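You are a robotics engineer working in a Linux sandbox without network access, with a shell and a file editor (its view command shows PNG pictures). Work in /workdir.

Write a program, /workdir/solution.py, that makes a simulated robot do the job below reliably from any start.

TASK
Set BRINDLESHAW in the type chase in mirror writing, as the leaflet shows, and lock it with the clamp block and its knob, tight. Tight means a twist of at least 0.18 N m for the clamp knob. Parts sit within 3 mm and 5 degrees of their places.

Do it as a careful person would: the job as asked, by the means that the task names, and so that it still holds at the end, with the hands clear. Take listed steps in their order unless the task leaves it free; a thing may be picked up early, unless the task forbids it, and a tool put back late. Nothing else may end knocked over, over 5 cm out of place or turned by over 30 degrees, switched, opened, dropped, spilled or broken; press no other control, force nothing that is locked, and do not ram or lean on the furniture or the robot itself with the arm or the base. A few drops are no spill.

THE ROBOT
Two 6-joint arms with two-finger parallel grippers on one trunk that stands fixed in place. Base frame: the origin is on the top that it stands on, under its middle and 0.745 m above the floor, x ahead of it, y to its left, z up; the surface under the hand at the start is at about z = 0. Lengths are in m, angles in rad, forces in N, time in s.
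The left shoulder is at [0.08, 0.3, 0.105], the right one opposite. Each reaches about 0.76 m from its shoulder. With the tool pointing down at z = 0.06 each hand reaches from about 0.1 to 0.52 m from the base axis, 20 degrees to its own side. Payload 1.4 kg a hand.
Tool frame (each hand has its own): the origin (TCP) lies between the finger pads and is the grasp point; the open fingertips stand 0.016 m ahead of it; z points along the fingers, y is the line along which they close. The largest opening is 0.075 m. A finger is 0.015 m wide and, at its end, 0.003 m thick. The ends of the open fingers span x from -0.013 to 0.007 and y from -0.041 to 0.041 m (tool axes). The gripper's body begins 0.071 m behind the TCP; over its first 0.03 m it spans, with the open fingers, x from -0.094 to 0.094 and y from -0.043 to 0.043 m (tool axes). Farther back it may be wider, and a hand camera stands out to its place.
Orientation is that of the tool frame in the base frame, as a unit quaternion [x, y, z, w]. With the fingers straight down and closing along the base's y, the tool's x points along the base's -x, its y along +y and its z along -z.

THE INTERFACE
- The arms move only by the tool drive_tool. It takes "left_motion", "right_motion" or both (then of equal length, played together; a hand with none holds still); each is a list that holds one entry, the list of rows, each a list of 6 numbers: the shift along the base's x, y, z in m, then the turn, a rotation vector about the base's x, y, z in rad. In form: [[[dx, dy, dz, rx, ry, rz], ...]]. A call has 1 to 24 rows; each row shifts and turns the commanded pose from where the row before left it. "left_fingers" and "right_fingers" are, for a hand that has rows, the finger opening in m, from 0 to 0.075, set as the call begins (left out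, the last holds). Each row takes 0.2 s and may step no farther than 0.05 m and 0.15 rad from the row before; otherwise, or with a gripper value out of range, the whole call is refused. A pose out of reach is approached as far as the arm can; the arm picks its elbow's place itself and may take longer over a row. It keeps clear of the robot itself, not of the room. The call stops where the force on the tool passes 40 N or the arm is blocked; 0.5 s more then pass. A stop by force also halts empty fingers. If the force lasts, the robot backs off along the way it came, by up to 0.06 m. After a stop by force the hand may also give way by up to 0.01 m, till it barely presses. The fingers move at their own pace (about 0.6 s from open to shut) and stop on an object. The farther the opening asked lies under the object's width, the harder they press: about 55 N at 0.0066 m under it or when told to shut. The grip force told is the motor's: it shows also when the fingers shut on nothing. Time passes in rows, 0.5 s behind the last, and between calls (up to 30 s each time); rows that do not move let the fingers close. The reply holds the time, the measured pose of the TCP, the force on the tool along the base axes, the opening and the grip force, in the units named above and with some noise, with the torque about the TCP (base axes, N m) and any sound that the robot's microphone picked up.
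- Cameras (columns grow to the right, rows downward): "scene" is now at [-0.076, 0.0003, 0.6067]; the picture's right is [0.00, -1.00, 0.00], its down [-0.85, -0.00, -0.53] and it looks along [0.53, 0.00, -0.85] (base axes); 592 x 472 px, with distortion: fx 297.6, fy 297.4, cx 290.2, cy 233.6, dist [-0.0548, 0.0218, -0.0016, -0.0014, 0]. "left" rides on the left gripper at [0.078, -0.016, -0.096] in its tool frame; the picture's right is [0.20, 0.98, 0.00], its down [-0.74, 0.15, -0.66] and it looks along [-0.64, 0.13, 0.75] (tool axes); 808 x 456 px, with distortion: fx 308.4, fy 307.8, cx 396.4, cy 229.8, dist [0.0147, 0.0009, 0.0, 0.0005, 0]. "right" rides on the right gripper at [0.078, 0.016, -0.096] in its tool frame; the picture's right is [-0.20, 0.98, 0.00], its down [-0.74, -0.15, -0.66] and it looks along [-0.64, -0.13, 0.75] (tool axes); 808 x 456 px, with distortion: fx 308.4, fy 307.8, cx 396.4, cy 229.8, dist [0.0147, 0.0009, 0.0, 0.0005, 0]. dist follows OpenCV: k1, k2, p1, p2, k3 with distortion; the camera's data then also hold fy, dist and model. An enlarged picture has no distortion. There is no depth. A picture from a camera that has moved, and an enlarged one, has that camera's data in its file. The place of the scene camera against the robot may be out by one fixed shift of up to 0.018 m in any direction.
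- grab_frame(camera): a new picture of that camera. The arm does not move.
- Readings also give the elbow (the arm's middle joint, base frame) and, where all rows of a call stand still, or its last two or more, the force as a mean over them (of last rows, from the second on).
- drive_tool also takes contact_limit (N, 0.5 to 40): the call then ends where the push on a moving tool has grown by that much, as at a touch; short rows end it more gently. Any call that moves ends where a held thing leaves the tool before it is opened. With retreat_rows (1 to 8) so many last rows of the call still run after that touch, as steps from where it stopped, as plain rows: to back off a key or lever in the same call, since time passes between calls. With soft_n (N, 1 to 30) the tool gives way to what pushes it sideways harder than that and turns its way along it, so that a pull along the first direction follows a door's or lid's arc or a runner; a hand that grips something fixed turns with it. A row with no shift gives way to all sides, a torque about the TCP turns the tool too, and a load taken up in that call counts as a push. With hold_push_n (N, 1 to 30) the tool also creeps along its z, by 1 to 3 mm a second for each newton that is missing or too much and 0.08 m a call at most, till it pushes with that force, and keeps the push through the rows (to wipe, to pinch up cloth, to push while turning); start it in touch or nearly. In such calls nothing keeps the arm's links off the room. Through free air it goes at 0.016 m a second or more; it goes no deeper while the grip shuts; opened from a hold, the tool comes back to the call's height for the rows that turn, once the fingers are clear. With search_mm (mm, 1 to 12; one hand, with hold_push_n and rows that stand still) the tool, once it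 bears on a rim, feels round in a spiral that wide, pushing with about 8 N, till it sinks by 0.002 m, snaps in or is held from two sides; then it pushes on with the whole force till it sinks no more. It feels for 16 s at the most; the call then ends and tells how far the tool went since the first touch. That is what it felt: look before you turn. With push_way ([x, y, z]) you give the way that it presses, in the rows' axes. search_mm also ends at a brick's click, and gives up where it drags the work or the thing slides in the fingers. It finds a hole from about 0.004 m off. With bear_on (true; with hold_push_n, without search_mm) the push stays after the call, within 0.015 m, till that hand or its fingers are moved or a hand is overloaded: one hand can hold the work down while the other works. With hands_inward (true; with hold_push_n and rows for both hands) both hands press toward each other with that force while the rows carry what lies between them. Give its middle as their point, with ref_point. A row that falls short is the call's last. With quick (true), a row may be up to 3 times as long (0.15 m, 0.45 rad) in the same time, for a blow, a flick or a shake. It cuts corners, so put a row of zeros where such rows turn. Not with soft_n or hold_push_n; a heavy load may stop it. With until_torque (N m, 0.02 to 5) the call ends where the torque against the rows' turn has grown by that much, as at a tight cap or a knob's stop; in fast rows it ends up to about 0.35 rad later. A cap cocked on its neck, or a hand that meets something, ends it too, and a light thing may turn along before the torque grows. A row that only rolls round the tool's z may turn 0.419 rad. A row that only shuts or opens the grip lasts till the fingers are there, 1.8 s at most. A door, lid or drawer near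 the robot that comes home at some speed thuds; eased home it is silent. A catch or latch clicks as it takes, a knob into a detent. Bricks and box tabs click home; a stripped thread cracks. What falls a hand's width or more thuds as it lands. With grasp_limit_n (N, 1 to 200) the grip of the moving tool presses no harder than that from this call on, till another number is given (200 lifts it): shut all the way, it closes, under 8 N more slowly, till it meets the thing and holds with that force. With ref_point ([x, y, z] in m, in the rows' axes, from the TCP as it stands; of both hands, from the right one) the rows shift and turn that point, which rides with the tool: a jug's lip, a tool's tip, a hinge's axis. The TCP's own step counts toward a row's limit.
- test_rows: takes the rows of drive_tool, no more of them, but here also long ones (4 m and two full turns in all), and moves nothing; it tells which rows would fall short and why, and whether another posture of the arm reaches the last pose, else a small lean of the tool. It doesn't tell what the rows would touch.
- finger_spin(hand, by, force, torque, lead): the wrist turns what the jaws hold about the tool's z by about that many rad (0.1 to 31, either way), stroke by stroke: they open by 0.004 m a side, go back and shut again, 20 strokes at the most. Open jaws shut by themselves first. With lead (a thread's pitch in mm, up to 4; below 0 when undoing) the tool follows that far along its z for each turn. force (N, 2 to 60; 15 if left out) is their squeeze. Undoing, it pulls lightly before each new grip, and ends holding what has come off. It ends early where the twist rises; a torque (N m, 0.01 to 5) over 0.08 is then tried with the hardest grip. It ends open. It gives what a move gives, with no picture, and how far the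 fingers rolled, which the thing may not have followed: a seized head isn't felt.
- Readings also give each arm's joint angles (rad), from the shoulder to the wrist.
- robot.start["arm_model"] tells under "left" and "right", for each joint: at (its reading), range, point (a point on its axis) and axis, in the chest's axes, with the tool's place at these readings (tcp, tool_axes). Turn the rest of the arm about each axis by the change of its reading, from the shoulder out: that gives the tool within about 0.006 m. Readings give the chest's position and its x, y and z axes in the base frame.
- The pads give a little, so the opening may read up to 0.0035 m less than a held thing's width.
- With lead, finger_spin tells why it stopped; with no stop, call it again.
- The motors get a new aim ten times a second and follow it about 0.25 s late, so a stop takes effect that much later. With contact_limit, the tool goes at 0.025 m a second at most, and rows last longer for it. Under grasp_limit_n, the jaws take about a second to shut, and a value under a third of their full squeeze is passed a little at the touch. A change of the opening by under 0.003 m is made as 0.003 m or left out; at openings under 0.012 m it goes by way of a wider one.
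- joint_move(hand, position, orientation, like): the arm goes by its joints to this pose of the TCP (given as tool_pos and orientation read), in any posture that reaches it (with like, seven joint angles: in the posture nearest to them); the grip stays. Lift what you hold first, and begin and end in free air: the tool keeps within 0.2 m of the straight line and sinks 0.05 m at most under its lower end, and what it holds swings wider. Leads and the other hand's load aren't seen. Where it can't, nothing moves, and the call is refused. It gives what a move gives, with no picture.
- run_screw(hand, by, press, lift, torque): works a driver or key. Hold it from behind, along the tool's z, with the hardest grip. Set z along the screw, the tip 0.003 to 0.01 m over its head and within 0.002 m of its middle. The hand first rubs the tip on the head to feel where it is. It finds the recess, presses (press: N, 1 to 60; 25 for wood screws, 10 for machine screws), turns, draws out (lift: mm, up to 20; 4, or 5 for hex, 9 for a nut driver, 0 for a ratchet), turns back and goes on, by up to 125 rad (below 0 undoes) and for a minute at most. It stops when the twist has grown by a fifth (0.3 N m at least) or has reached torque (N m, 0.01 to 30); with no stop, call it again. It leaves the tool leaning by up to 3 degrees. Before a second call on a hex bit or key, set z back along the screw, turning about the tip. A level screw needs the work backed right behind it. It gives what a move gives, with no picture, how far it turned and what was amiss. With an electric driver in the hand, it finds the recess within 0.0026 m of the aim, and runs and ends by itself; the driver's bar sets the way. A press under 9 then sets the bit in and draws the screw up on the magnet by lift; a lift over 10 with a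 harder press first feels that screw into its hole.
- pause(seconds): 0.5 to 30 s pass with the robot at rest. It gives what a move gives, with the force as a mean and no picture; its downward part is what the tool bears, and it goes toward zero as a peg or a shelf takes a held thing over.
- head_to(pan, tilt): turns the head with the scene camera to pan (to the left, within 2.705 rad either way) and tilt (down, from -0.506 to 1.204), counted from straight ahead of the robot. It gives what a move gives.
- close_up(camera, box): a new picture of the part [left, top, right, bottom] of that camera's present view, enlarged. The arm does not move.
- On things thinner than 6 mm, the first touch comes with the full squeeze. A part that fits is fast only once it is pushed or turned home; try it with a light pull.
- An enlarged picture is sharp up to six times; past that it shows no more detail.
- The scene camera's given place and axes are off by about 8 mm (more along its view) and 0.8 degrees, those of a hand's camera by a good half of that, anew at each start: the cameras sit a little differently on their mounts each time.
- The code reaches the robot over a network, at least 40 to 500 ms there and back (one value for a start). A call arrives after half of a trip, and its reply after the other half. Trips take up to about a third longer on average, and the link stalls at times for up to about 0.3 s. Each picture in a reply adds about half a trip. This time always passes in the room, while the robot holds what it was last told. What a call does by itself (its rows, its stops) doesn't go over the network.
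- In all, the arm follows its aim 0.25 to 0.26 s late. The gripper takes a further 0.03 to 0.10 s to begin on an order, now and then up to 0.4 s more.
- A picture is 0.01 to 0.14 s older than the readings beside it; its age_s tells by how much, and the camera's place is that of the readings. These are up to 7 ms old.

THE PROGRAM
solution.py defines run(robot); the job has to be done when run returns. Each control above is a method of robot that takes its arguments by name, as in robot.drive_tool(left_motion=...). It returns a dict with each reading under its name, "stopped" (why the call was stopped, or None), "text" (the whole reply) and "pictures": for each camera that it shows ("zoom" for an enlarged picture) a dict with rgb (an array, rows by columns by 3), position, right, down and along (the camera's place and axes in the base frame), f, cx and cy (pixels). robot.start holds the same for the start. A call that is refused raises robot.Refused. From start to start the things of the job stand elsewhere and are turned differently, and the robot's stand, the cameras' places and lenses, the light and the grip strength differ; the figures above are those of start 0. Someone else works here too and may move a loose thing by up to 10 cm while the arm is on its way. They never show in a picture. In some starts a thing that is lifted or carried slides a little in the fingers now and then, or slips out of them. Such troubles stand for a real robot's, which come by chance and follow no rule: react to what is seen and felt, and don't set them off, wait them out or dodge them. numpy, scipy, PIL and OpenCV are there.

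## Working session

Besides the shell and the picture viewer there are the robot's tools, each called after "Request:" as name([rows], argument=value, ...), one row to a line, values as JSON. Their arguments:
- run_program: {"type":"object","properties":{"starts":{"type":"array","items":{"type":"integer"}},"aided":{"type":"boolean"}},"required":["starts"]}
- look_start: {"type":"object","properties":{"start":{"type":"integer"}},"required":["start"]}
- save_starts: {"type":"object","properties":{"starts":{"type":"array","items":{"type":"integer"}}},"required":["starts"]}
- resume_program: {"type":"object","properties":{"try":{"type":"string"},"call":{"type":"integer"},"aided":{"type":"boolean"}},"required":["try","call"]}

Start 0 reads:
t: 0.0
left_tool_pos: [0.3985, 0.2956, 0.1145]
left_orientation: [-0.001, 1.0, -0.003, -0.006]
left_force: [-0.5, 0.1, 0.9]
left_ft_torque: [-0.03, 0.0, -0.01]
left_gripper_width: 0.075
left_grip_force: 0.1
left_joint angles: [0.009, 0.443, 0.0, 1.325, 1.386, 1.564, 0.01]
left_elbow: [0.1931, 0.2989, 0.3441]
right_tool_pos: [0.3975, -0.2952, 0.1191]
right_orientation: [0.001, 1.0, 0.005, -0.015]
right_force: [0.1, 0.3, 0.1]
right_ft_torque: [-0.01, 0.01, 0.01]
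right_gripper_width: 0.075
right_grip_force: 0.2
right_joint angles: [0.009, 0.459, 0.0, 1.288, 1.424, 1.56, 0.01]
right_elbow: [0.1971, -0.2991, 0.342]
chest position: [0.0, -0.0, 0.105]
chest axes: [[1.0, 0.0, 0.0], [0.0, 1.0, 0.0], [0.0, 0.0, 1.0]]
head pan, tilt: [0.003, 1.012]
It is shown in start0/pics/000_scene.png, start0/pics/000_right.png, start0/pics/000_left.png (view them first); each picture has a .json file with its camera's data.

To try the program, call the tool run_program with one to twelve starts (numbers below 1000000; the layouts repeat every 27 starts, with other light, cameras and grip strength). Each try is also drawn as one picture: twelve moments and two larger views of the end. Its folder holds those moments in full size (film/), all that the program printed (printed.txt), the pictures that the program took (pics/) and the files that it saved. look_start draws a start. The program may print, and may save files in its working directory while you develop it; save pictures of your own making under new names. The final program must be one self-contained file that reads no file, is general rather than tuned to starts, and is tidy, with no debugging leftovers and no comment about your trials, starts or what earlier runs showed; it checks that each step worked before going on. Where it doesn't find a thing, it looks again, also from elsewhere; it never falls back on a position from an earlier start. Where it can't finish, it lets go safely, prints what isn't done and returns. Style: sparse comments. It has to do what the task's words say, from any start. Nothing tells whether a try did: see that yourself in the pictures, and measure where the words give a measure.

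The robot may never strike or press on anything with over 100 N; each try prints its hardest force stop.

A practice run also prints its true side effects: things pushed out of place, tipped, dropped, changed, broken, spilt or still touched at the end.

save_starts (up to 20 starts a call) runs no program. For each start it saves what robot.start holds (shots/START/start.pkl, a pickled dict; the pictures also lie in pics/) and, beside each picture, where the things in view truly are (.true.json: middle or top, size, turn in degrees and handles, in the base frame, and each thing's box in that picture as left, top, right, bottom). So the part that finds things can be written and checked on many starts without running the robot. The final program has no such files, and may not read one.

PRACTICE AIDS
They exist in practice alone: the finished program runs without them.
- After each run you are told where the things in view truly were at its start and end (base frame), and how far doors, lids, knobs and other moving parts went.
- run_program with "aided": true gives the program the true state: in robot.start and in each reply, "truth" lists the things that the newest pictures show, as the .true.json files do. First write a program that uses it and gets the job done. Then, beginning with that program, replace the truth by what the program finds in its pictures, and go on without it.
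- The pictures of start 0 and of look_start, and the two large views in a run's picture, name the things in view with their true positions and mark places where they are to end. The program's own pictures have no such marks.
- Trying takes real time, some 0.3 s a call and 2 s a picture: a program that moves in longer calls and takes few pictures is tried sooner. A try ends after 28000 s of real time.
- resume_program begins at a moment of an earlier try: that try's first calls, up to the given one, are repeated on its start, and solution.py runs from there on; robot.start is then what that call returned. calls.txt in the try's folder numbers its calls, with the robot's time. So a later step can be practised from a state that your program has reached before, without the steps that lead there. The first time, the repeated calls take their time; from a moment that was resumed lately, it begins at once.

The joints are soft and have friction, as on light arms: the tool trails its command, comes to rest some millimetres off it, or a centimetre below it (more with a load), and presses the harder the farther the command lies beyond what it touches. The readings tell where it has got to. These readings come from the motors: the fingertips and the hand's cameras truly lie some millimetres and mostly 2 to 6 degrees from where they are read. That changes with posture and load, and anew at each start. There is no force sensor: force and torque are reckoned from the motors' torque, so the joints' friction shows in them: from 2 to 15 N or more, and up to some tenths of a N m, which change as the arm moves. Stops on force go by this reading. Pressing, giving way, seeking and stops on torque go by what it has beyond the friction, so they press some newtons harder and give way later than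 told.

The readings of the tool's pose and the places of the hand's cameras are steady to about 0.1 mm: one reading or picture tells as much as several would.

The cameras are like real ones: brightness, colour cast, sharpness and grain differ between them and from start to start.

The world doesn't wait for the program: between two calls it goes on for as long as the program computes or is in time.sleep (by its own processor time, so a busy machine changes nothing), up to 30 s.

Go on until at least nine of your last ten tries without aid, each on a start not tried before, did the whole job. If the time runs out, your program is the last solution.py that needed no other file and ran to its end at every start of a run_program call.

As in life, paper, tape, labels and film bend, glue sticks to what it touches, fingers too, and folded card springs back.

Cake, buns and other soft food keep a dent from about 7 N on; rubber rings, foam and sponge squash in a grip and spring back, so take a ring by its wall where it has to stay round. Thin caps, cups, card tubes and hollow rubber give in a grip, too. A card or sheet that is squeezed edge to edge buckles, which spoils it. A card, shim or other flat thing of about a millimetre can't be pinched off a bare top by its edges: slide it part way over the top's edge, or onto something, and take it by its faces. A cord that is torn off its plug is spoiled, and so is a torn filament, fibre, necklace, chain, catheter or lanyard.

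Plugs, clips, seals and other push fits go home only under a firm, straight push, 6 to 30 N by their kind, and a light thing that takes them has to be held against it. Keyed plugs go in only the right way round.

```bash
cd /workdir; ls -laR . | head -50; cat start0/pics/*.json; nproc; free -g; python3 -V
```

```text
.:
total 16
drwxr-xr-x  4 agent agent 4096 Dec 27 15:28 .
drwxr-xr-x 22 root  root  4096 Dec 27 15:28 ..
drwxr-xr-x  2 agent agent 4096 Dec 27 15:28 pics
drwxr-xr-x  3 agent agent 4096 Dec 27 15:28 start0

./pics:
total 8
drwxr-xr-x 2 agent agent 4096 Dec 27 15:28 .
drwxr-xr-x 4 agent agent 4096 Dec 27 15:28 ..

./start0:
total 12
drwxr-xr-x 3 agent agent 4096 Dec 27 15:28 .
drwxr-xr-x 4 agent agent 4096 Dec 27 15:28 ..
drwxr-xr-x 2 agent agent 4096 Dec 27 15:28 pics

./start0/pics:
total 1268
drwxr-xr-x 2 agent agent   4096 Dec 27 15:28 .
drwxr-xr-x 3 agent agent   4096 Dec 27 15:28 ..
-rw-r--r-- 1 agent agent    271 Jan  1  1970 000_left.json
-rw-r--r-- 1 agent agent 437896 Jan  1  1970 000_left.png
-rw-r--r-- 1 agent agent    274 Jan  1  1970 000_right.json
-rw-r--r-- 1 agent agent 440964 Jan  1  1970 000_right.png
-rw-r--r-- 1 agent agent    269 Jan  1  1970 000_scene.json
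-rw-r--r-- 1 agent agent 396782 Jan  1  1970 000_scene.png
{"position": [0.3219, 0.2804, 0.212], "right": [-0.2072, 0.9783, -0.0046], "down": [0.7459, 0.1611, 0.6463], "along": [0.633, 0.1305, -0.7631], "f": 308.4, "cx": 396.4, "cy": 229.8, "fy": 307.8, "dist": [0.0147, 0.0009, 0.0, 0.0005, 0], "model": "radial", "age_s": 0.088}{"position": [0.3225, -0.2792, 0.2176], "right": [0.2031, 0.9792, 0.0034], "down": [0.7583, -0.1595, 0.6321], "along": [0.6195, -0.1257, -0.7749], "f": 308.4, "cx": 396.4, "cy": 229.8, "fy": 307.8, "dist": [0.0147, 0.0009, 0.0, 0.0005, 0], "model": "radial", "age_s": 0.087}{"position": [-0.076, 0.0003, 0.6067], "right": [0.0033, -1.0, 0.0], "down": [-0.848, -0.0028, -0.53], "along": [0.53, 0.0017, -0.848], "f": 297.6, "cx": 290.2, "cy": 233.6, "fy": 297.4, "dist": [-0.0548, 0.0218, -0.0016, -0.0014, 0], "model": "radial", "age_s": 0.108}2
               total        used        free      shared  buff/cache   available
Mem:               3           0           3           0           0           3
Swap:              0           0           0
Python 3.13.15
```

View /workdir/start0/pics/000_scene.png

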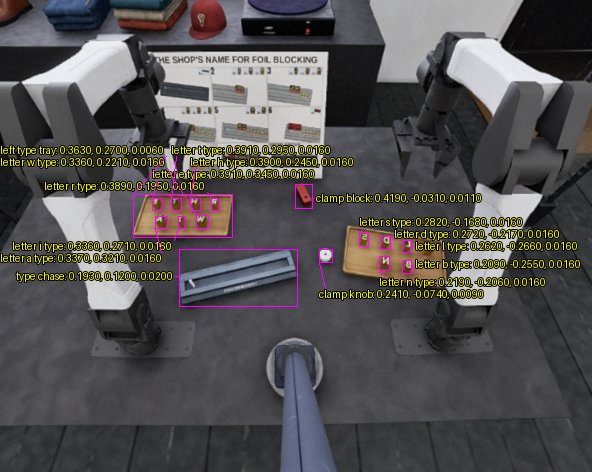

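View /workdir/start0/pics/000_left.png

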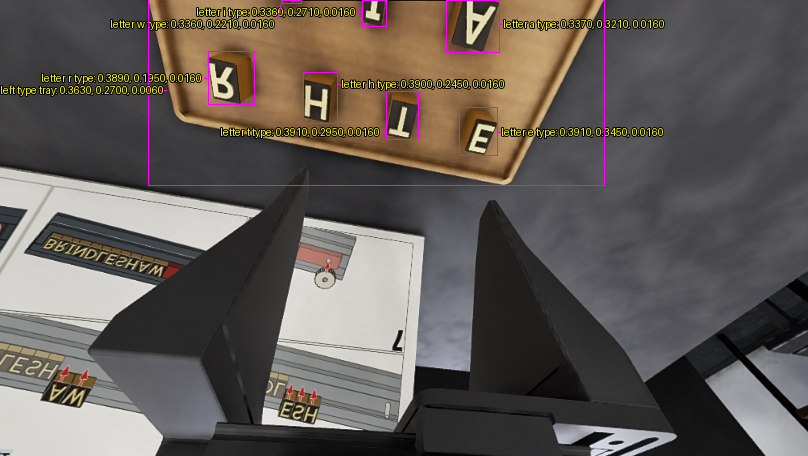

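View /workdir/start0/pics/000_right.png

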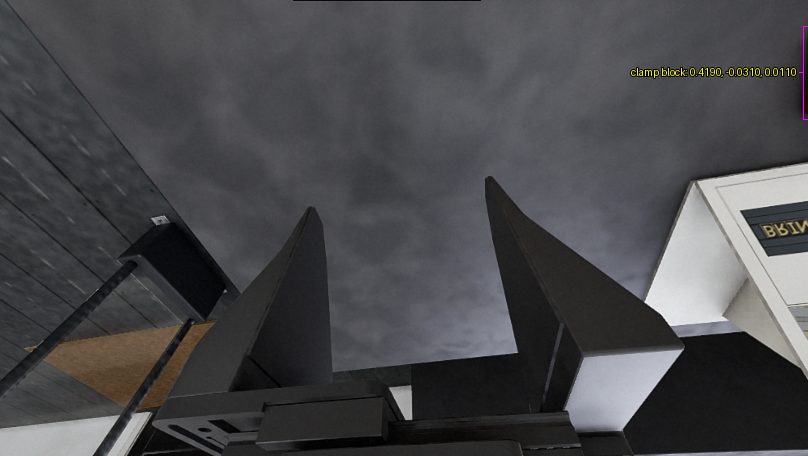

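Request:
save_starts(starts=[0,1,2,3,4,5,6,7,8,9,10,11,12,13,14,15,16,17,18,19])

```text
shots/0: start.pkl, pics/000_scene.true.json, pics/000_right.true.json, pics/000_left.true.json
shots/1: start.pkl, pics/000_scene.true.json, pics/000_right.true.json, pics/000_left.true.json
shots/2: start.pkl, pics/000_scene.true.json, pics/000_right.true.json, pics/000_left.true.json
shots/3: start.pkl, pics/000_scene.true.json, pics/000_right.true.json, pics/000_left.true.json
shots/4: start.pkl, pics/000_scene.true.json, pics/000_right.true.json, pics/000_left.true.json
shots/5: start.pkl, pics/000_scene.true.json, pics/000_right.true.json, pics/000_left.true.json
shots/6: start.pkl, pics/000_scene.true.json, pics/000_right.true.json, pics/000_left.true.json
shots/7: start.pkl, pics/000_scene.true.json, pics/000_right.true.json, pics/000_left.true.json
shots/8: start.pkl, pics/000_scene.true.json, pics/000_right.true.json, pics/000_left.true.json
shots/9: start.pkl, pics/000_scene.true.json, pics/000_right.true.json, pics/000_left.true.json
start 10: the simulator could not run this start; take another
shots/11: start.pkl, pics/000_scene.true.json, pics/000_right.true.json, pics/000_left.true.json
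shots/12: start.pkl, pics/000_scene.true.json, pics/000_right.true.json, pics/000_left.true.json
shots/13: start.pkl, pics/000_scene.true.json, pics/000_right.true.json, pics/000_left.true.json
shots/14: start.pkl, pics/000_scene.true.json, pics/000_right.true.json, pics/000_left.true.json
shots/15: start.pkl, pics/000_scene.true.json, pics/000_right.true.json, pics/000_left.true.json
shots/16: start.pkl, pics/000_scene.true.json, pics/000_right.true.json, pics/000_left.true.json
shots/17: start.pkl, pics/000_scene.true.json, pics/000_right.true.json, pics/000_left.true.json
shots/18: start.pkl, pics/000_scene.true.json, pics/000_right.true.json, pics/000_left.true.json
shots/19: start.pkl, pics/000_scene.true.json, pics/000_right.true.json, pics/000_left.true.json
```

```bash
cd /workdir; cat > solution.py <<'EOF'
import numpy as np
from PIL import Image
def run(robot):
    print({k:(v if k not in('pictures',) else list(v)) for k,v in robot.start.items()})
    for i,b in enumerate([[150,45,330,185],[150,55,250,125],[210,55,310,125],[240,55,340,125],[150,100,250,180],[230,100,330,180],[170,230,310,320],[175,255,245,310],[240,240,310,295],[280,175,330,215],[305,240,345,270],[130,185,240,245],[335,215,455,290]]):
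        r=robot.close_up(camera='scene',box=b)
        p=r['pictures']['zoom']
        print(i,b,p['rgb'].shape,{k:v for k,v in p.items() if k!='rgb'})
    print(r)
EOF
```

```text
(no output)
```

Request:
run_program(starts=[0], aided=true)

```text
start 0: the program ran to its end; ended at 8 s after 13 calls; force stops 0; side effects: none; picture: runs/002_start0/film.png
truly, at the start (base frame, m): type chase middle [0.193, 0.12, 0.02], turned -75.0 degrees; letter b type middle [0.209, -0.255, 0.016], turned -101.0 degrees; letter r type middle [0.389, 0.195, 0.016], turned -91.0 degrees; letter i type middle [0.336, 0.271, 0.016], turned -91.0 degrees; letter n type middle [0.219, -0.206, 0.016], turned -101.0 degrees; letter d type middle [0.272, -0.217, 0.016], turned -101.0 degrees; letter l type middle [0.262, -0.266, 0.016], turned -101.0 degrees; letter e type middle [0.391, 0.345, 0.016], turned -91.0 degrees; letter s type middle [0.282, -0.168, 0.016], turned -101.0 degrees; letter h type middle [0.39, 0.245, 0.016], turned -91.0 degrees; letter a type middle [0.337, 0.321, 0.016], turned -91.0 degrees; letter w type middle [0.336, 0.221, 0.016], turned -91.0 degrees; clamp block middle [0.419, -0.031, 0.011], turned 20.0 degrees; clamp knob middle [0.241, -0.074, 0.009], turned 82.0 degrees; letter t type middle [0.391, 0.295, 0.016], turned -91.0 degrees; left type tray middle [0.363, 0.27, 0.006], turned -91.0 degrees
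truly, at the end (base frame, m): type chase middle [0.193, 0.12, 0.02], turned -75.0 degrees; letter b type middle [0.209, -0.255, 0.016], turned -101.0 degrees; letter r type middle [0.389, 0.195, 0.016], turned -91.0 degrees; letter i type middle [0.336, 0.271, 0.016], turned -91.0 degrees; letter n type middle [0.219, -0.206, 0.016], turned -101.0 degrees; letter d type middle [0.272, -0.217, 0.016], turned -101.0 degrees; letter l type middle [0.262, -0.266, 0.016], turned -101.0 degrees; letter e type middle [0.391, 0.345, 0.016], turned -91.0 degrees; letter s type middle [0.282, -0.168, 0.016], turned -101.0 degrees; letter h type middle [0.39, 0.245, 0.016], turned -91.0 degrees; letter a type middle [0.337, 0.321, 0.016], turned -91.0 degrees; letter w type middle [0.336, 0.221, 0.016], turned -91.0 degrees; clamp block middle [0.419, -0.031, 0.011], turned 20.0 degrees; clamp knob middle [0.241, -0.074, 0.009], turned 82.0 degrees; letter t type middle [0.391, 0.295, 0.016], turned -91.0 degrees; left type tray middle [0.363, 0.27, 0.006], turned -91.0 degrees
etter e type', 'centre': [0.391, 0.345, 0.016], 'size': [0.013, 0.021, 0.023], 'yaw': -91.0, 'tilt': 0, 'foot_top_z': [0.004, 0.027]}, {'name': 'letter s type', 'centre': [0.282, -0.168, 0.016], 'size': [0.014, 0.021, 0.023], 'yaw': -101.0, 'tilt': 0, 'foot_top_z': [0.004, 0.027]}, {'name': 'letter h type', 'centre': [0.39, 0.245, 0.016], 'size': [0.015, 0.021, 0.023], 'yaw': -91.0, 'tilt': 0, 'foot_top_z': [0.004, 0.027]}, {'name': 'letter a type', 'centre': [0.337, 0.321, 0.016], 'size': [0.018, 0.021, 0.023], 'yaw': -91.0, 'tilt': 0, 'foot_top_z': [0.004, 0.027]}, {'name': 'letter w type', 'centre': [0.336, 0.221, 0.016], 'size': [0.021, 0.021, 0.023], 'yaw': -91.0, 'tilt': 0, 'foot_top_z': [0.004, 0.027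]}, {'name': 'clamp block', 'centre': [0.419, -0.031, 0.011], 'size': [0.06, 0.021, 0.021], 'yaw': 20.0, 'tilt': 0, 'foot_top_z': [0.0, 0.021]}, {'name': 'clamp knob', 'centre': [0.241, -0.074, 0.009], 'size': [0.029, 0.029, 0.018], 'yaw': 82.0, 'tilt': 0, 'foot_top_z': [0.0, 0.018]}, {'name': 'letter t type', 'centre': [0.391, 0.295, 0.016], 'size': [0.015, 0.021, 0.023], 'yaw': -91.0, 'tilt': 0, 'foot_top_z': [0.004, 0.027]}, {'name': 'left type tray', 'centre': [0.363, 0.27, 0.006], 'size': [0.23, 0.125, 0.011], 'yaw': -91.0, 'tilt': 0, 'foot_top_z': [0.0, 0.011]}], 'pictures': {'zoom': {'position': array([-7.600e-02,  3.000e-04,  6.067e-01]), 'right': array([ 0.0033, -1.    ,  0.    ]), 'down': array([-0.848 , -0.0028, -0.53  ]), 'along': array([ 0.53  ,  0.0017, -0.848 ]), 'f': 1429.4, 'cx': -215.8, 'cy': 144.4, 'age_s': 0.104, 'rgb': array([[[40, 41, 43],
        [39, 40, 41],
        [39, 38, 43],
        ...,
        [33, 33, 35],
        [33, 32, 35],
        [33, 32, 36]],

       [[42, 43, 46],
        [42, 42, 46],
        [41, 40, 46],
        ...,
        [34, 35, 37],
        [34, 34, 36],
        [33, 33, 35]],

       [[45, 44, 49],
        [43, 43, 48],
        [40, 42, 45],
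        ...,
        [35, 36, 38],
        [32, 33, 35],
        [33, 32, 35]],

       ...,

       [[50, 51, 53],
        [50, 50, 53],
        [49, 50, 53],
        ...,
        [24, 24, 27],
        [27, 27, 30],
        [28, 27, 30]],

       [[51, 50, 55],
        [52, 50, 54],
        [51, 51, 54],
        ...,
        [23, 24, 28],
        [25, 25, 29],
        [28, 26, 30]],

       [[52, 52, 55],
        [51, 51, 54],
        [51, 51, 55],
        ...,
        [26, 25, 29],
        [24, 23, 27],
        [25, 24, 27]]], shape=(476, 592, 3), dtype=uint8)}}}
```

```bash
cd /workdir; ls -R runs/002_start0 | head -60; head -c 6000 runs/002_start0/printed.txt; cat runs/002_start0/calls.txt; ls -R shots/1; cat shots/1/pics/000_scene.true.json
```

```text
runs/002_start0:
calls.txt
film
film.png
pics
printed.txt
solution.py

runs/002_start0/film:
00_0s.png
01_0s.png
02_0s.png
03_5s.png
04_5s.png
05_5s.png
06_5s.png
07_5s.png
08_5s.png
09_8s.png
10_8s.png
11_8s.png

runs/002_start0/pics:
000_left.json
000_left.png
000_right.json
000_right.png
000_scene.json
000_scene.png
001_zoom.json
001_zoom.png
002_zoom.json
002_zoom.png
003_zoom.json
003_zoom.png
004_zoom.json
004_zoom.png
005_zoom.json
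005_zoom.png
006_zoom.json
006_zoom.png
007_zoom.json
007_zoom.png
008_zoom.json
008_zoom.png
009_zoom.json
009_zoom.png
011_zoom.json
011_zoom.png
012_zoom.json
012_zoom.png
013_zoom.json
013_zoom.png
014_zoom.json
014_zoom.png
{'stopped': None, 'text': 't: 0.0\nleft_tool_pos: [0.3985, 0.2956, 0.1145]\nleft_orientation: [-0.001, 1.0, -0.003, -0.006]\nleft_force: [-0.5, 0.1, 0.9]\nleft_ft_torque: [-0.03, 0.0, -0.01]\nleft_gripper_width: 0.075\nleft_grip_force: 0.1\nleft_joint angles: [0.009, 0.443, 0.0, 1.325, 1.386, 1.564, 0.01]\nleft_elbow: [0.1931, 0.2989, 0.3441]\nright_tool_pos: [0.3975, -0.2952, 0.1191]\nright_orientation: [0.001, 1.0, 0.005, -0.015]\nright_force: [0.1, 0.3, 0.1]\nright_ft_torque: [-0.01, 0.01, 0.01]\nright_gripper_width: 0.075\nright_grip_force: 0.2\nright_joint angles: [0.009, 0.459, 0.0, 1.288, 1.424, 1.56, 0.01]\nright_elbow: [0.1971, -0.2991, 0.342]\nchest position: [0.0, -0.0, 0.105]\nchest axes: [[1.0, 0.0, 0.0], [0.0, 1.0, 0.0], [0.0, 0.0, 1.0]]\nhead pan, tilt: [0.003, 1.012]', 't': 0.0, 'left_tool_pos': [0.3985, 0.2956, 0.1145], 'left_orientation': [-0.001, 1.0, -0.003, -0.006], 'left_force': [-0.5, 0.1, 0.9], 'left_ft_torque': [-0.03, 0.0, -0.01], 'left_gripper_width': 0.075, 'left_grip_force': 0.1, 'left_joint angles': [0.009, 0.443, 0.0, 1.325, 1.386, 1.564, 0.01], 'left_elbow': [0.1931, 0.2989, 0.3441], 'right_tool_pos': [0.3975, -0.2952, 0.1191], 'right_orientation': [0.001, 1.0, 0.005, -0.015], 'right_force': [0.1, 0.3, 0.1], 'right_ft_torque': [-0.01, 0.01, 0.01], 'right_gripper_width': 0.075, 'right_grip_force': 0.2, 'right_joint angles': [0.009, 0.459, 0.0, 1.288, 1.424, 1.56, 0.01], 'right_elbow': [0.1971, -0.2991, 0.342], 'chest position': [0.0, -0.0, 0.105], 'chest axes': [[1.0, 0.0, 0.0], [0.0, 1.0, 0.0], [0.0, 0.0, 1.0]], 'head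 pan, tilt': [0.003, 1.012], 'truth': [{'name': 'type chase', 'centre': [0.193, 0.12, 0.02], 'size': [0.249, 0.07, 0.04], 'yaw': -75.0, 'tilt': 0, 'foot_top_z': [0.0, 0.04]}, {'name': 'letter b type', 'centre': [0.209, -0.255, 0.016], 'size': [0.014, 0.021, 0.023], 'yaw': -101.0, 'tilt': 0, 'foot_top_z': [0.004, 0.027]}, {'name': 'letter r type', 'centre': [0.389, 0.195, 0.016], 'size': [0.014, 0.021, 0.023], 'yaw': -91.0, 'tilt': 0, 'foot_top_z': [0.004, 0.027]}, {'name': 'letter i type', 'centre': [0.336, 0.271, 0.016], 'size': [0.01, 0.021, 0.023], 'yaw': -91.0, 'tilt': 0, 'foot_top_z': [0.004, 0.027]}, {'name': 'letter n type', 'centre': [0.219, -0.206, 0.016], 'size': [0.016, 0.021, 0.023], 'yaw': -101.0, 'tilt': 0, 'foot_top_z': [0.004, 0.027]}, {'name': 'letter d type', 'centre': [0.272, -0.217, 0.016], 'size': [0.015, 0.021, 0.023], 'yaw': -101.0, 'tilt': 0, 'foot_top_z': [0.004, 0.027]}, {'name': 'letter l type', 'centre': [0.262, -0.266, 0.016], 'size': [0.013, 0.021, 0.023], 'yaw': -101.0, 'tilt': 0, 'foot_top_z': [0.004, 0.027]}, {'name': 'letter e type', 'centre': [0.391, 0.345, 0.016], 'size': [0.013, 0.021, 0.023], 'yaw': -91.0, 'tilt': 0, 'foot_top_z': [0.004, 0.027]}, {'name': 'letter s type', 'centre': [0.282, -0.168, 0.016], 'size': [0.014, 0.021, 0.023], 'yaw': -101.0, 'tilt': 0, 'foot_top_z': [0.004, 0.027]}, {'name': 'letter h type', 'centre': [0.39, 0.245, 0.016], 'size': [0.015, 0.021, 0.023], 'yaw': -91.0, 'tilt': 0, 'foot_top_z': [0.004, 0.027]}, {'name': 'letter a type', 'centre': [0.337, 0.321, 0.016], 'size': [0.018, 0.021, 0.023], 'yaw': -91.0, 'tilt': 0, 'foot_top_z': [0.004, 0.027]}, {'name': 'letter w type', 'centre': [0.336, 0.221, 0.016], 'size': [0.021, 0.021, 0.023], 'yaw': -91.0, 'tilt': 0, 'foot_top_z': [0.004, 0.027]}, {'name': 'clamp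 block', 'centre': [0.419, -0.031, 0.011], 'size': [0.06, 0.021, 0.021], 'yaw': 20.0, 'tilt': 0, 'foot_top_z': [0.0, 0.021]}, {'name': 'clamp knob', 'centre': [0.241, -0.074, 0.009], 'size': [0.029, 0.029, 0.018], 'yaw': 82.0, 'tilt': 0, 'foot_top_z': [0.0, 0.018]}, {'name': 'letter t type', 'centre': [0.391, 0.295, 0.016], 'size': [0.015, 0.021, 0.023], 'yaw': -91.0, 'tilt': 0, 'foot_top_z': [0.004, 0.027]}, {'name': 'left type tray', 'centre': [0.363, 0.27, 0.006], 'size': [0.23, 0.125, 0.011], 'yaw': -91.0, 'tilt': 0, 'foot_top_z': [0.0, 0.011]}], 'pictures': ['scene', 'right', 'left'], 'arm_model': {'left': {'at': [0.00838, 0.44331, 0.0, 1.32436, 1.38544, 1.56364, 0.01065], 'range': [[-2.58309, 3.01942], [-1.53589, 2.05949], [0.0, 0.0], [0.03491, 3.05433], [-1.53589, 1.53589], [0.03491, 3.10669], [-2.05949, 2.05949]], 'point': [[0.06, 0.3, -0.0409], [0.08, 0.2998, 0.0], [0.08, 0.2998, 0.0], [0.1932, 0.2989, 0.2385], [0.4452, 0.2967, 0.2494], [0.4839, 0.2964, 0.175], [0.444, 0.2965, 0.1401]], 'axis': [[0.0, 0.0, -1.0], [0.0084, 1.0, 0.0], [0.0, 0.0, 0.0], [0.0084, 1.0, 0.0], [0.0084, 1.0, 0.0], [0.9999, -0.0084, -0.0116], [0.0117, 0.007, 0.9999]], 'slides': [False, False, False, False, False, False, False], 'tcp': [0.3984, 0.2955, 0.0097], 'tool_axes': [[-0.9999, -0.0023, 0.0117], [-0.0023, 1.0, -0.007], [-0.0117, -0.007, -0.9999]]}, 'right': {'at': [0.0082, 0.45937, 0.0, 1.28753, 1.42454, 1.5605, 0.01047], 'range': [[-2.58309, 3.01942], [-1.53589, 2.05949], [0.0, 0.0], [0.03491, 3.05433], [-1.53589, 1.53589], [0.03491, 3.10669], [-2.05949, 2.05949]], 'point': [[0.06, -0.3, -0.0409], [0.08, -0.2998, 0.0], [0.08, -0.2998, 0.0], [0.1971, -0.2989, 0.2367], [0.4488, -0.2968, 0.2528], [0.4861, -0.2965, 0.1776], [0.4455, -0.2965, 0.1435]], 'axis': [[0.0, 0.0, 1.0], [-0.0082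, 1.0, 0.0], [0.0, 0.0, 0.0], [-0.0082, 1.0, 0.0], [-0.0082, 1.0, 0.0], [-0.9995, -0.0082, 0.03], [-0.03, 0.0101, -0.9995]], 'slides': [False, False, False, False, False, False, False], 'tcp': [0.3976, -0.2951, 0.0139], 'tool_axes': [[-0.9995, 0.0023, 0.0301], [0.0026, 0.9999, 0.0101], [-0.03, 0.0101, -0.9995]]}}}
0 [150, 45, 330, 185] (476, 592, 3) {'position': array([-7.600e-02,  3.000e-04,  6.067e-01]), 'right': array([ 0.0033, -1.    ,  0.    ]), 'down': array([-0.848 , -0.0028, -0.53  ]), 'along': array([ 0.53  ,  0.0017, -0.848 ]), 'f': 958.1, 'cx': 461.0, 'cy': 626.9, 'age_s': 0.084}
1 [150, 55, 250, 125] (476, 592, 3) {'position': array([-7.600e-02,  3.000e-04,  6.067e-01]), 'right': array([ 0.0033, -1.    ,  0.    ]), 'down': array([-0.848 , -0.0028, -0.53  ]), 'along': array([ 0.53  ,  0.0017, -0.841 0.3 s close_up
2 0.9 s close_up
3 1.6 s close_up
4 2.2 s close_up
5 2.8 s close_up
6 3.4 s close_up
7 4.1 s close_up
8 4.7 s close_up
9 5.4 s close_up
10 6.0 s close_up
11 6.6 s close_up
12 7.2 s close_up
13 7.8 s close_up
shots/1:
pics
start.pkl

shots/1/pics:
000_left.json
000_left.png
000_left.true.json
000_right.json
000_right.png
000_right.true.json
000_scene.json
000_scene.png
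000_scene.true.json
{"time_s": 0.0, "things": [{"name": "type chase", "centre": [0.231, -0.091, 0.02], "size": [0.249, 0.07, 0.04], "yaw": 1.0, "tilt": 0, "foot_top_z": [0.0, 0.04], "box": [299, 174, 346, 285]}, {"name": "letter b type", "centre": [0.206, -0.336, 0.016], "size": [0.014, 0.021, 0.023], "yaw": -99.0, "tilt": 0, "foot_top_z": [0.004, 0.027], "box": [434, 222, 445, 237]}, {"name": "letter r type", "centre": [0.361, 0.171, 0.016], "size": [0.014, 0.021, 0.023], "yaw": -70.0, "tilt": 0, "foot_top_z": [0.004, 0.027], "box": [193, 173, 204, 186]}, {"name": "letter i type", "centre": [0.285, 0.223, 0.016], "size": [0.01, 0.021, 0.023], "yaw": -70.0, "tilt": 0, "foot_top_z": [0.004, 0.027], "box": [167, 203, 176, 216]}, {"name": "letter n type", "centre": [0.214, -0.287, 0.016], "size": [0.016, 0.021, 0.023], "yaw": -99.0, "tilt": 0, "foot_top_z": [0.004, 0.027], "box": [409, 220, 421, 234]}, {"name": "letter d type", "centre": [0.267, -0.295, 0.016], "size": [0.015, 0.021, 0.023], "yaw": -99.0, "tilt": 0, "foot_top_z": [0.004, 0.027], "box": [408, 198, 419, 212]}, {"name": "letter l type", "centre": [0.26, -0.344, 0.016], "size": [0.013, 0.021, 0.023], "yaw": -99.0, "tilt": 0, "foot_top_z": [0.004, 0.027], "box": [432, 200, 442, 215]}, {"name": "letter e type", "centre": [0.31, 0.312, 0.016], "size": [0.013, 0.021, 0.023], "yaw": -70.0, "tilt": 0, "foot_top_z": [0.004, 0.027], "box": [126, 194, 138, 209]}, {"name": "letter s type", "centre": [0.275, -0.246, 0.016], "size": [0.014, 0.021, 0.023], "yaw": -99.0, "tilt": 0, "foot_top_z": [0.004, 0.027], "box": [385, 197, 395, 210]}, {"name": "letter h type", "centre": [0.344, 0.218, 0.016], "size": [0.015, 0.021, 0.023], "yaw": -70.0, "tilt": 0, "foot_top_z": [0.004, 0.027], "box": [171, 179, 183, 194]}, {"name": "letter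 a type", "centre": [0.268, 0.27, 0.016], "size": [0.018, 0.021, 0.023], "yaw": -70.0, "tilt": 0, "foot_top_z": [0.004, 0.027], "box": [141, 210, 155, 225]}, {"name": "letter w type", "centre": [0.302, 0.176, 0.016], "size": [0.021, 0.021, 0.023], "yaw": -70.0, "tilt": 0, "foot_top_z": [0.004, 0.027], "box": [187, 194, 201, 209]}, {"name": "clamp block", "centre": [0.132, 0.071, 0.011], "size": [0.06, 0.021, 0.021], "yaw": 114.0, "tilt": 0, "foot_top_z": [0.0, 0.021], "box": [224, 262, 257, 287]}, {"name": "clamp knob", "centre": [0.317, 0.02, 0.009], "size": [0.029, 0.029, 0.018], "yaw": -156.0, "tilt": 0, "foot_top_z": [0.0, 0.018], "box": [260, 186, 273, 200]}, {"name": "letter t type", "centre": [0.327, 0.265, 0.016], "size": [0.015, 0.021, 0.023], "yaw": -70.0, "tilt": 0, "foot_top_z": [0.004, 0.027], "box": [149, 186, 161, 201]}, {"name": "left type tray", "centre": [0.31, 0.232, 0.006], "size": [0.23, 0.125, 0.011], "yaw": -70.0, "tilt": 0, "foot_top_z": [0.0, 0.011], "box": [113, 165, 228, 244]}]}
```

View /workdir/runs/002_start0/film.png

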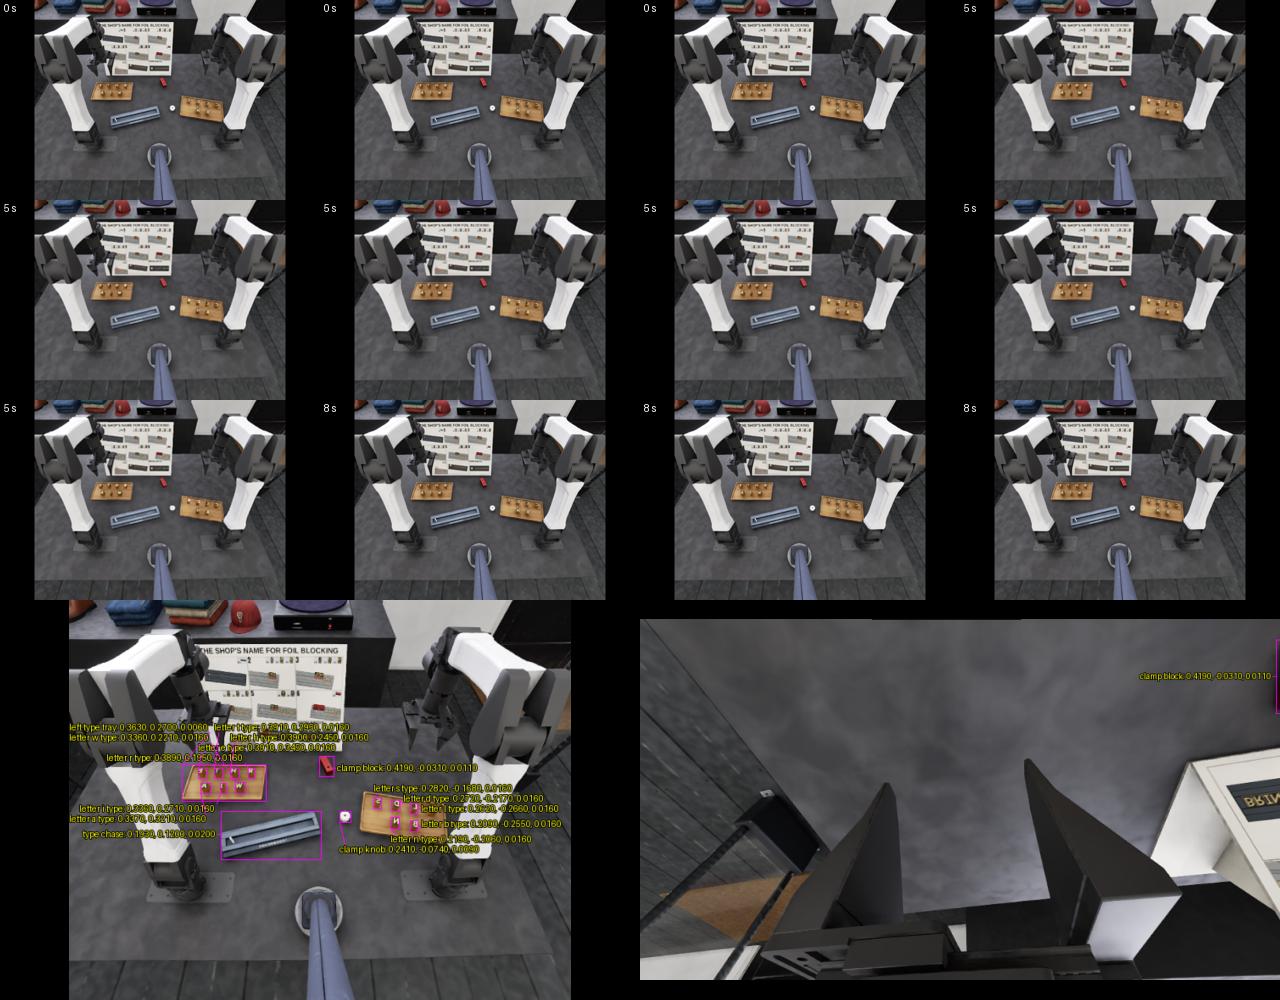

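```bash
cd /workdir; cat > mont.py <<'EOF'
import sys, cv2, numpy as np
def mont(files,out,cols=2,scale=1.0,label=True):
    ims=[]
    for f in files:
        im=cv2.imread(f) if isinstance(f,str) else f
        if scale!=1: im=cv2.resize(im,None,fx=scale,fy=scale,interpolation=cv2.INTER_AREA if scale<1 else cv2.INTER_CUBIC)
        if label and isinstance(f,str):
            im=im.copy(); cv2.putText(im,'/'.join(f.split('/')[-3:]).replace('/pics/','/'),(3,12),cv2.FONT_HERSHEY_SIMPLEX,0.4,(0,255,255),1)
        ims.append(im)
    h=max(i.shape[0] for i in ims); w=max(i.shape[1] for i in ims)
    rows=(len(ims)+cols-1)//cols
    M=np.zeros((rows*h,cols*w,3),np.uint8)
    for k,i in enumerate(ims):
        if i.ndim==2: i=cv2.cvtColor(i,cv2.COLOR_GRAY2BGR)
        M[k//cols*h:k//cols*h+i.shape[0],k%cols*w:k%cols*w+i.shape[1]]=i
    cv2.imwrite(out,M)
if __name__=='__main__':
    mont(sys.argv[4:],sys.argv[1],int(sys.argv[2]),float(sys.argv[3]))
EOF
mkdir -p v; P=runs/002_start0/pics; python3 mont.py v/a.png 2 1.3 $P/001_zoom.png $P/002_zoom.png $P/004_zoom.png $P/006_zoom.png;  python3 mont.py v/b.png 3 1 $P/007_zoom.png $P/008_zoom.png $P/009_zoom.png $P/011_zoom.png $P/012_zoom.png $P/013_zoom.png
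```

```text
(no output)
```

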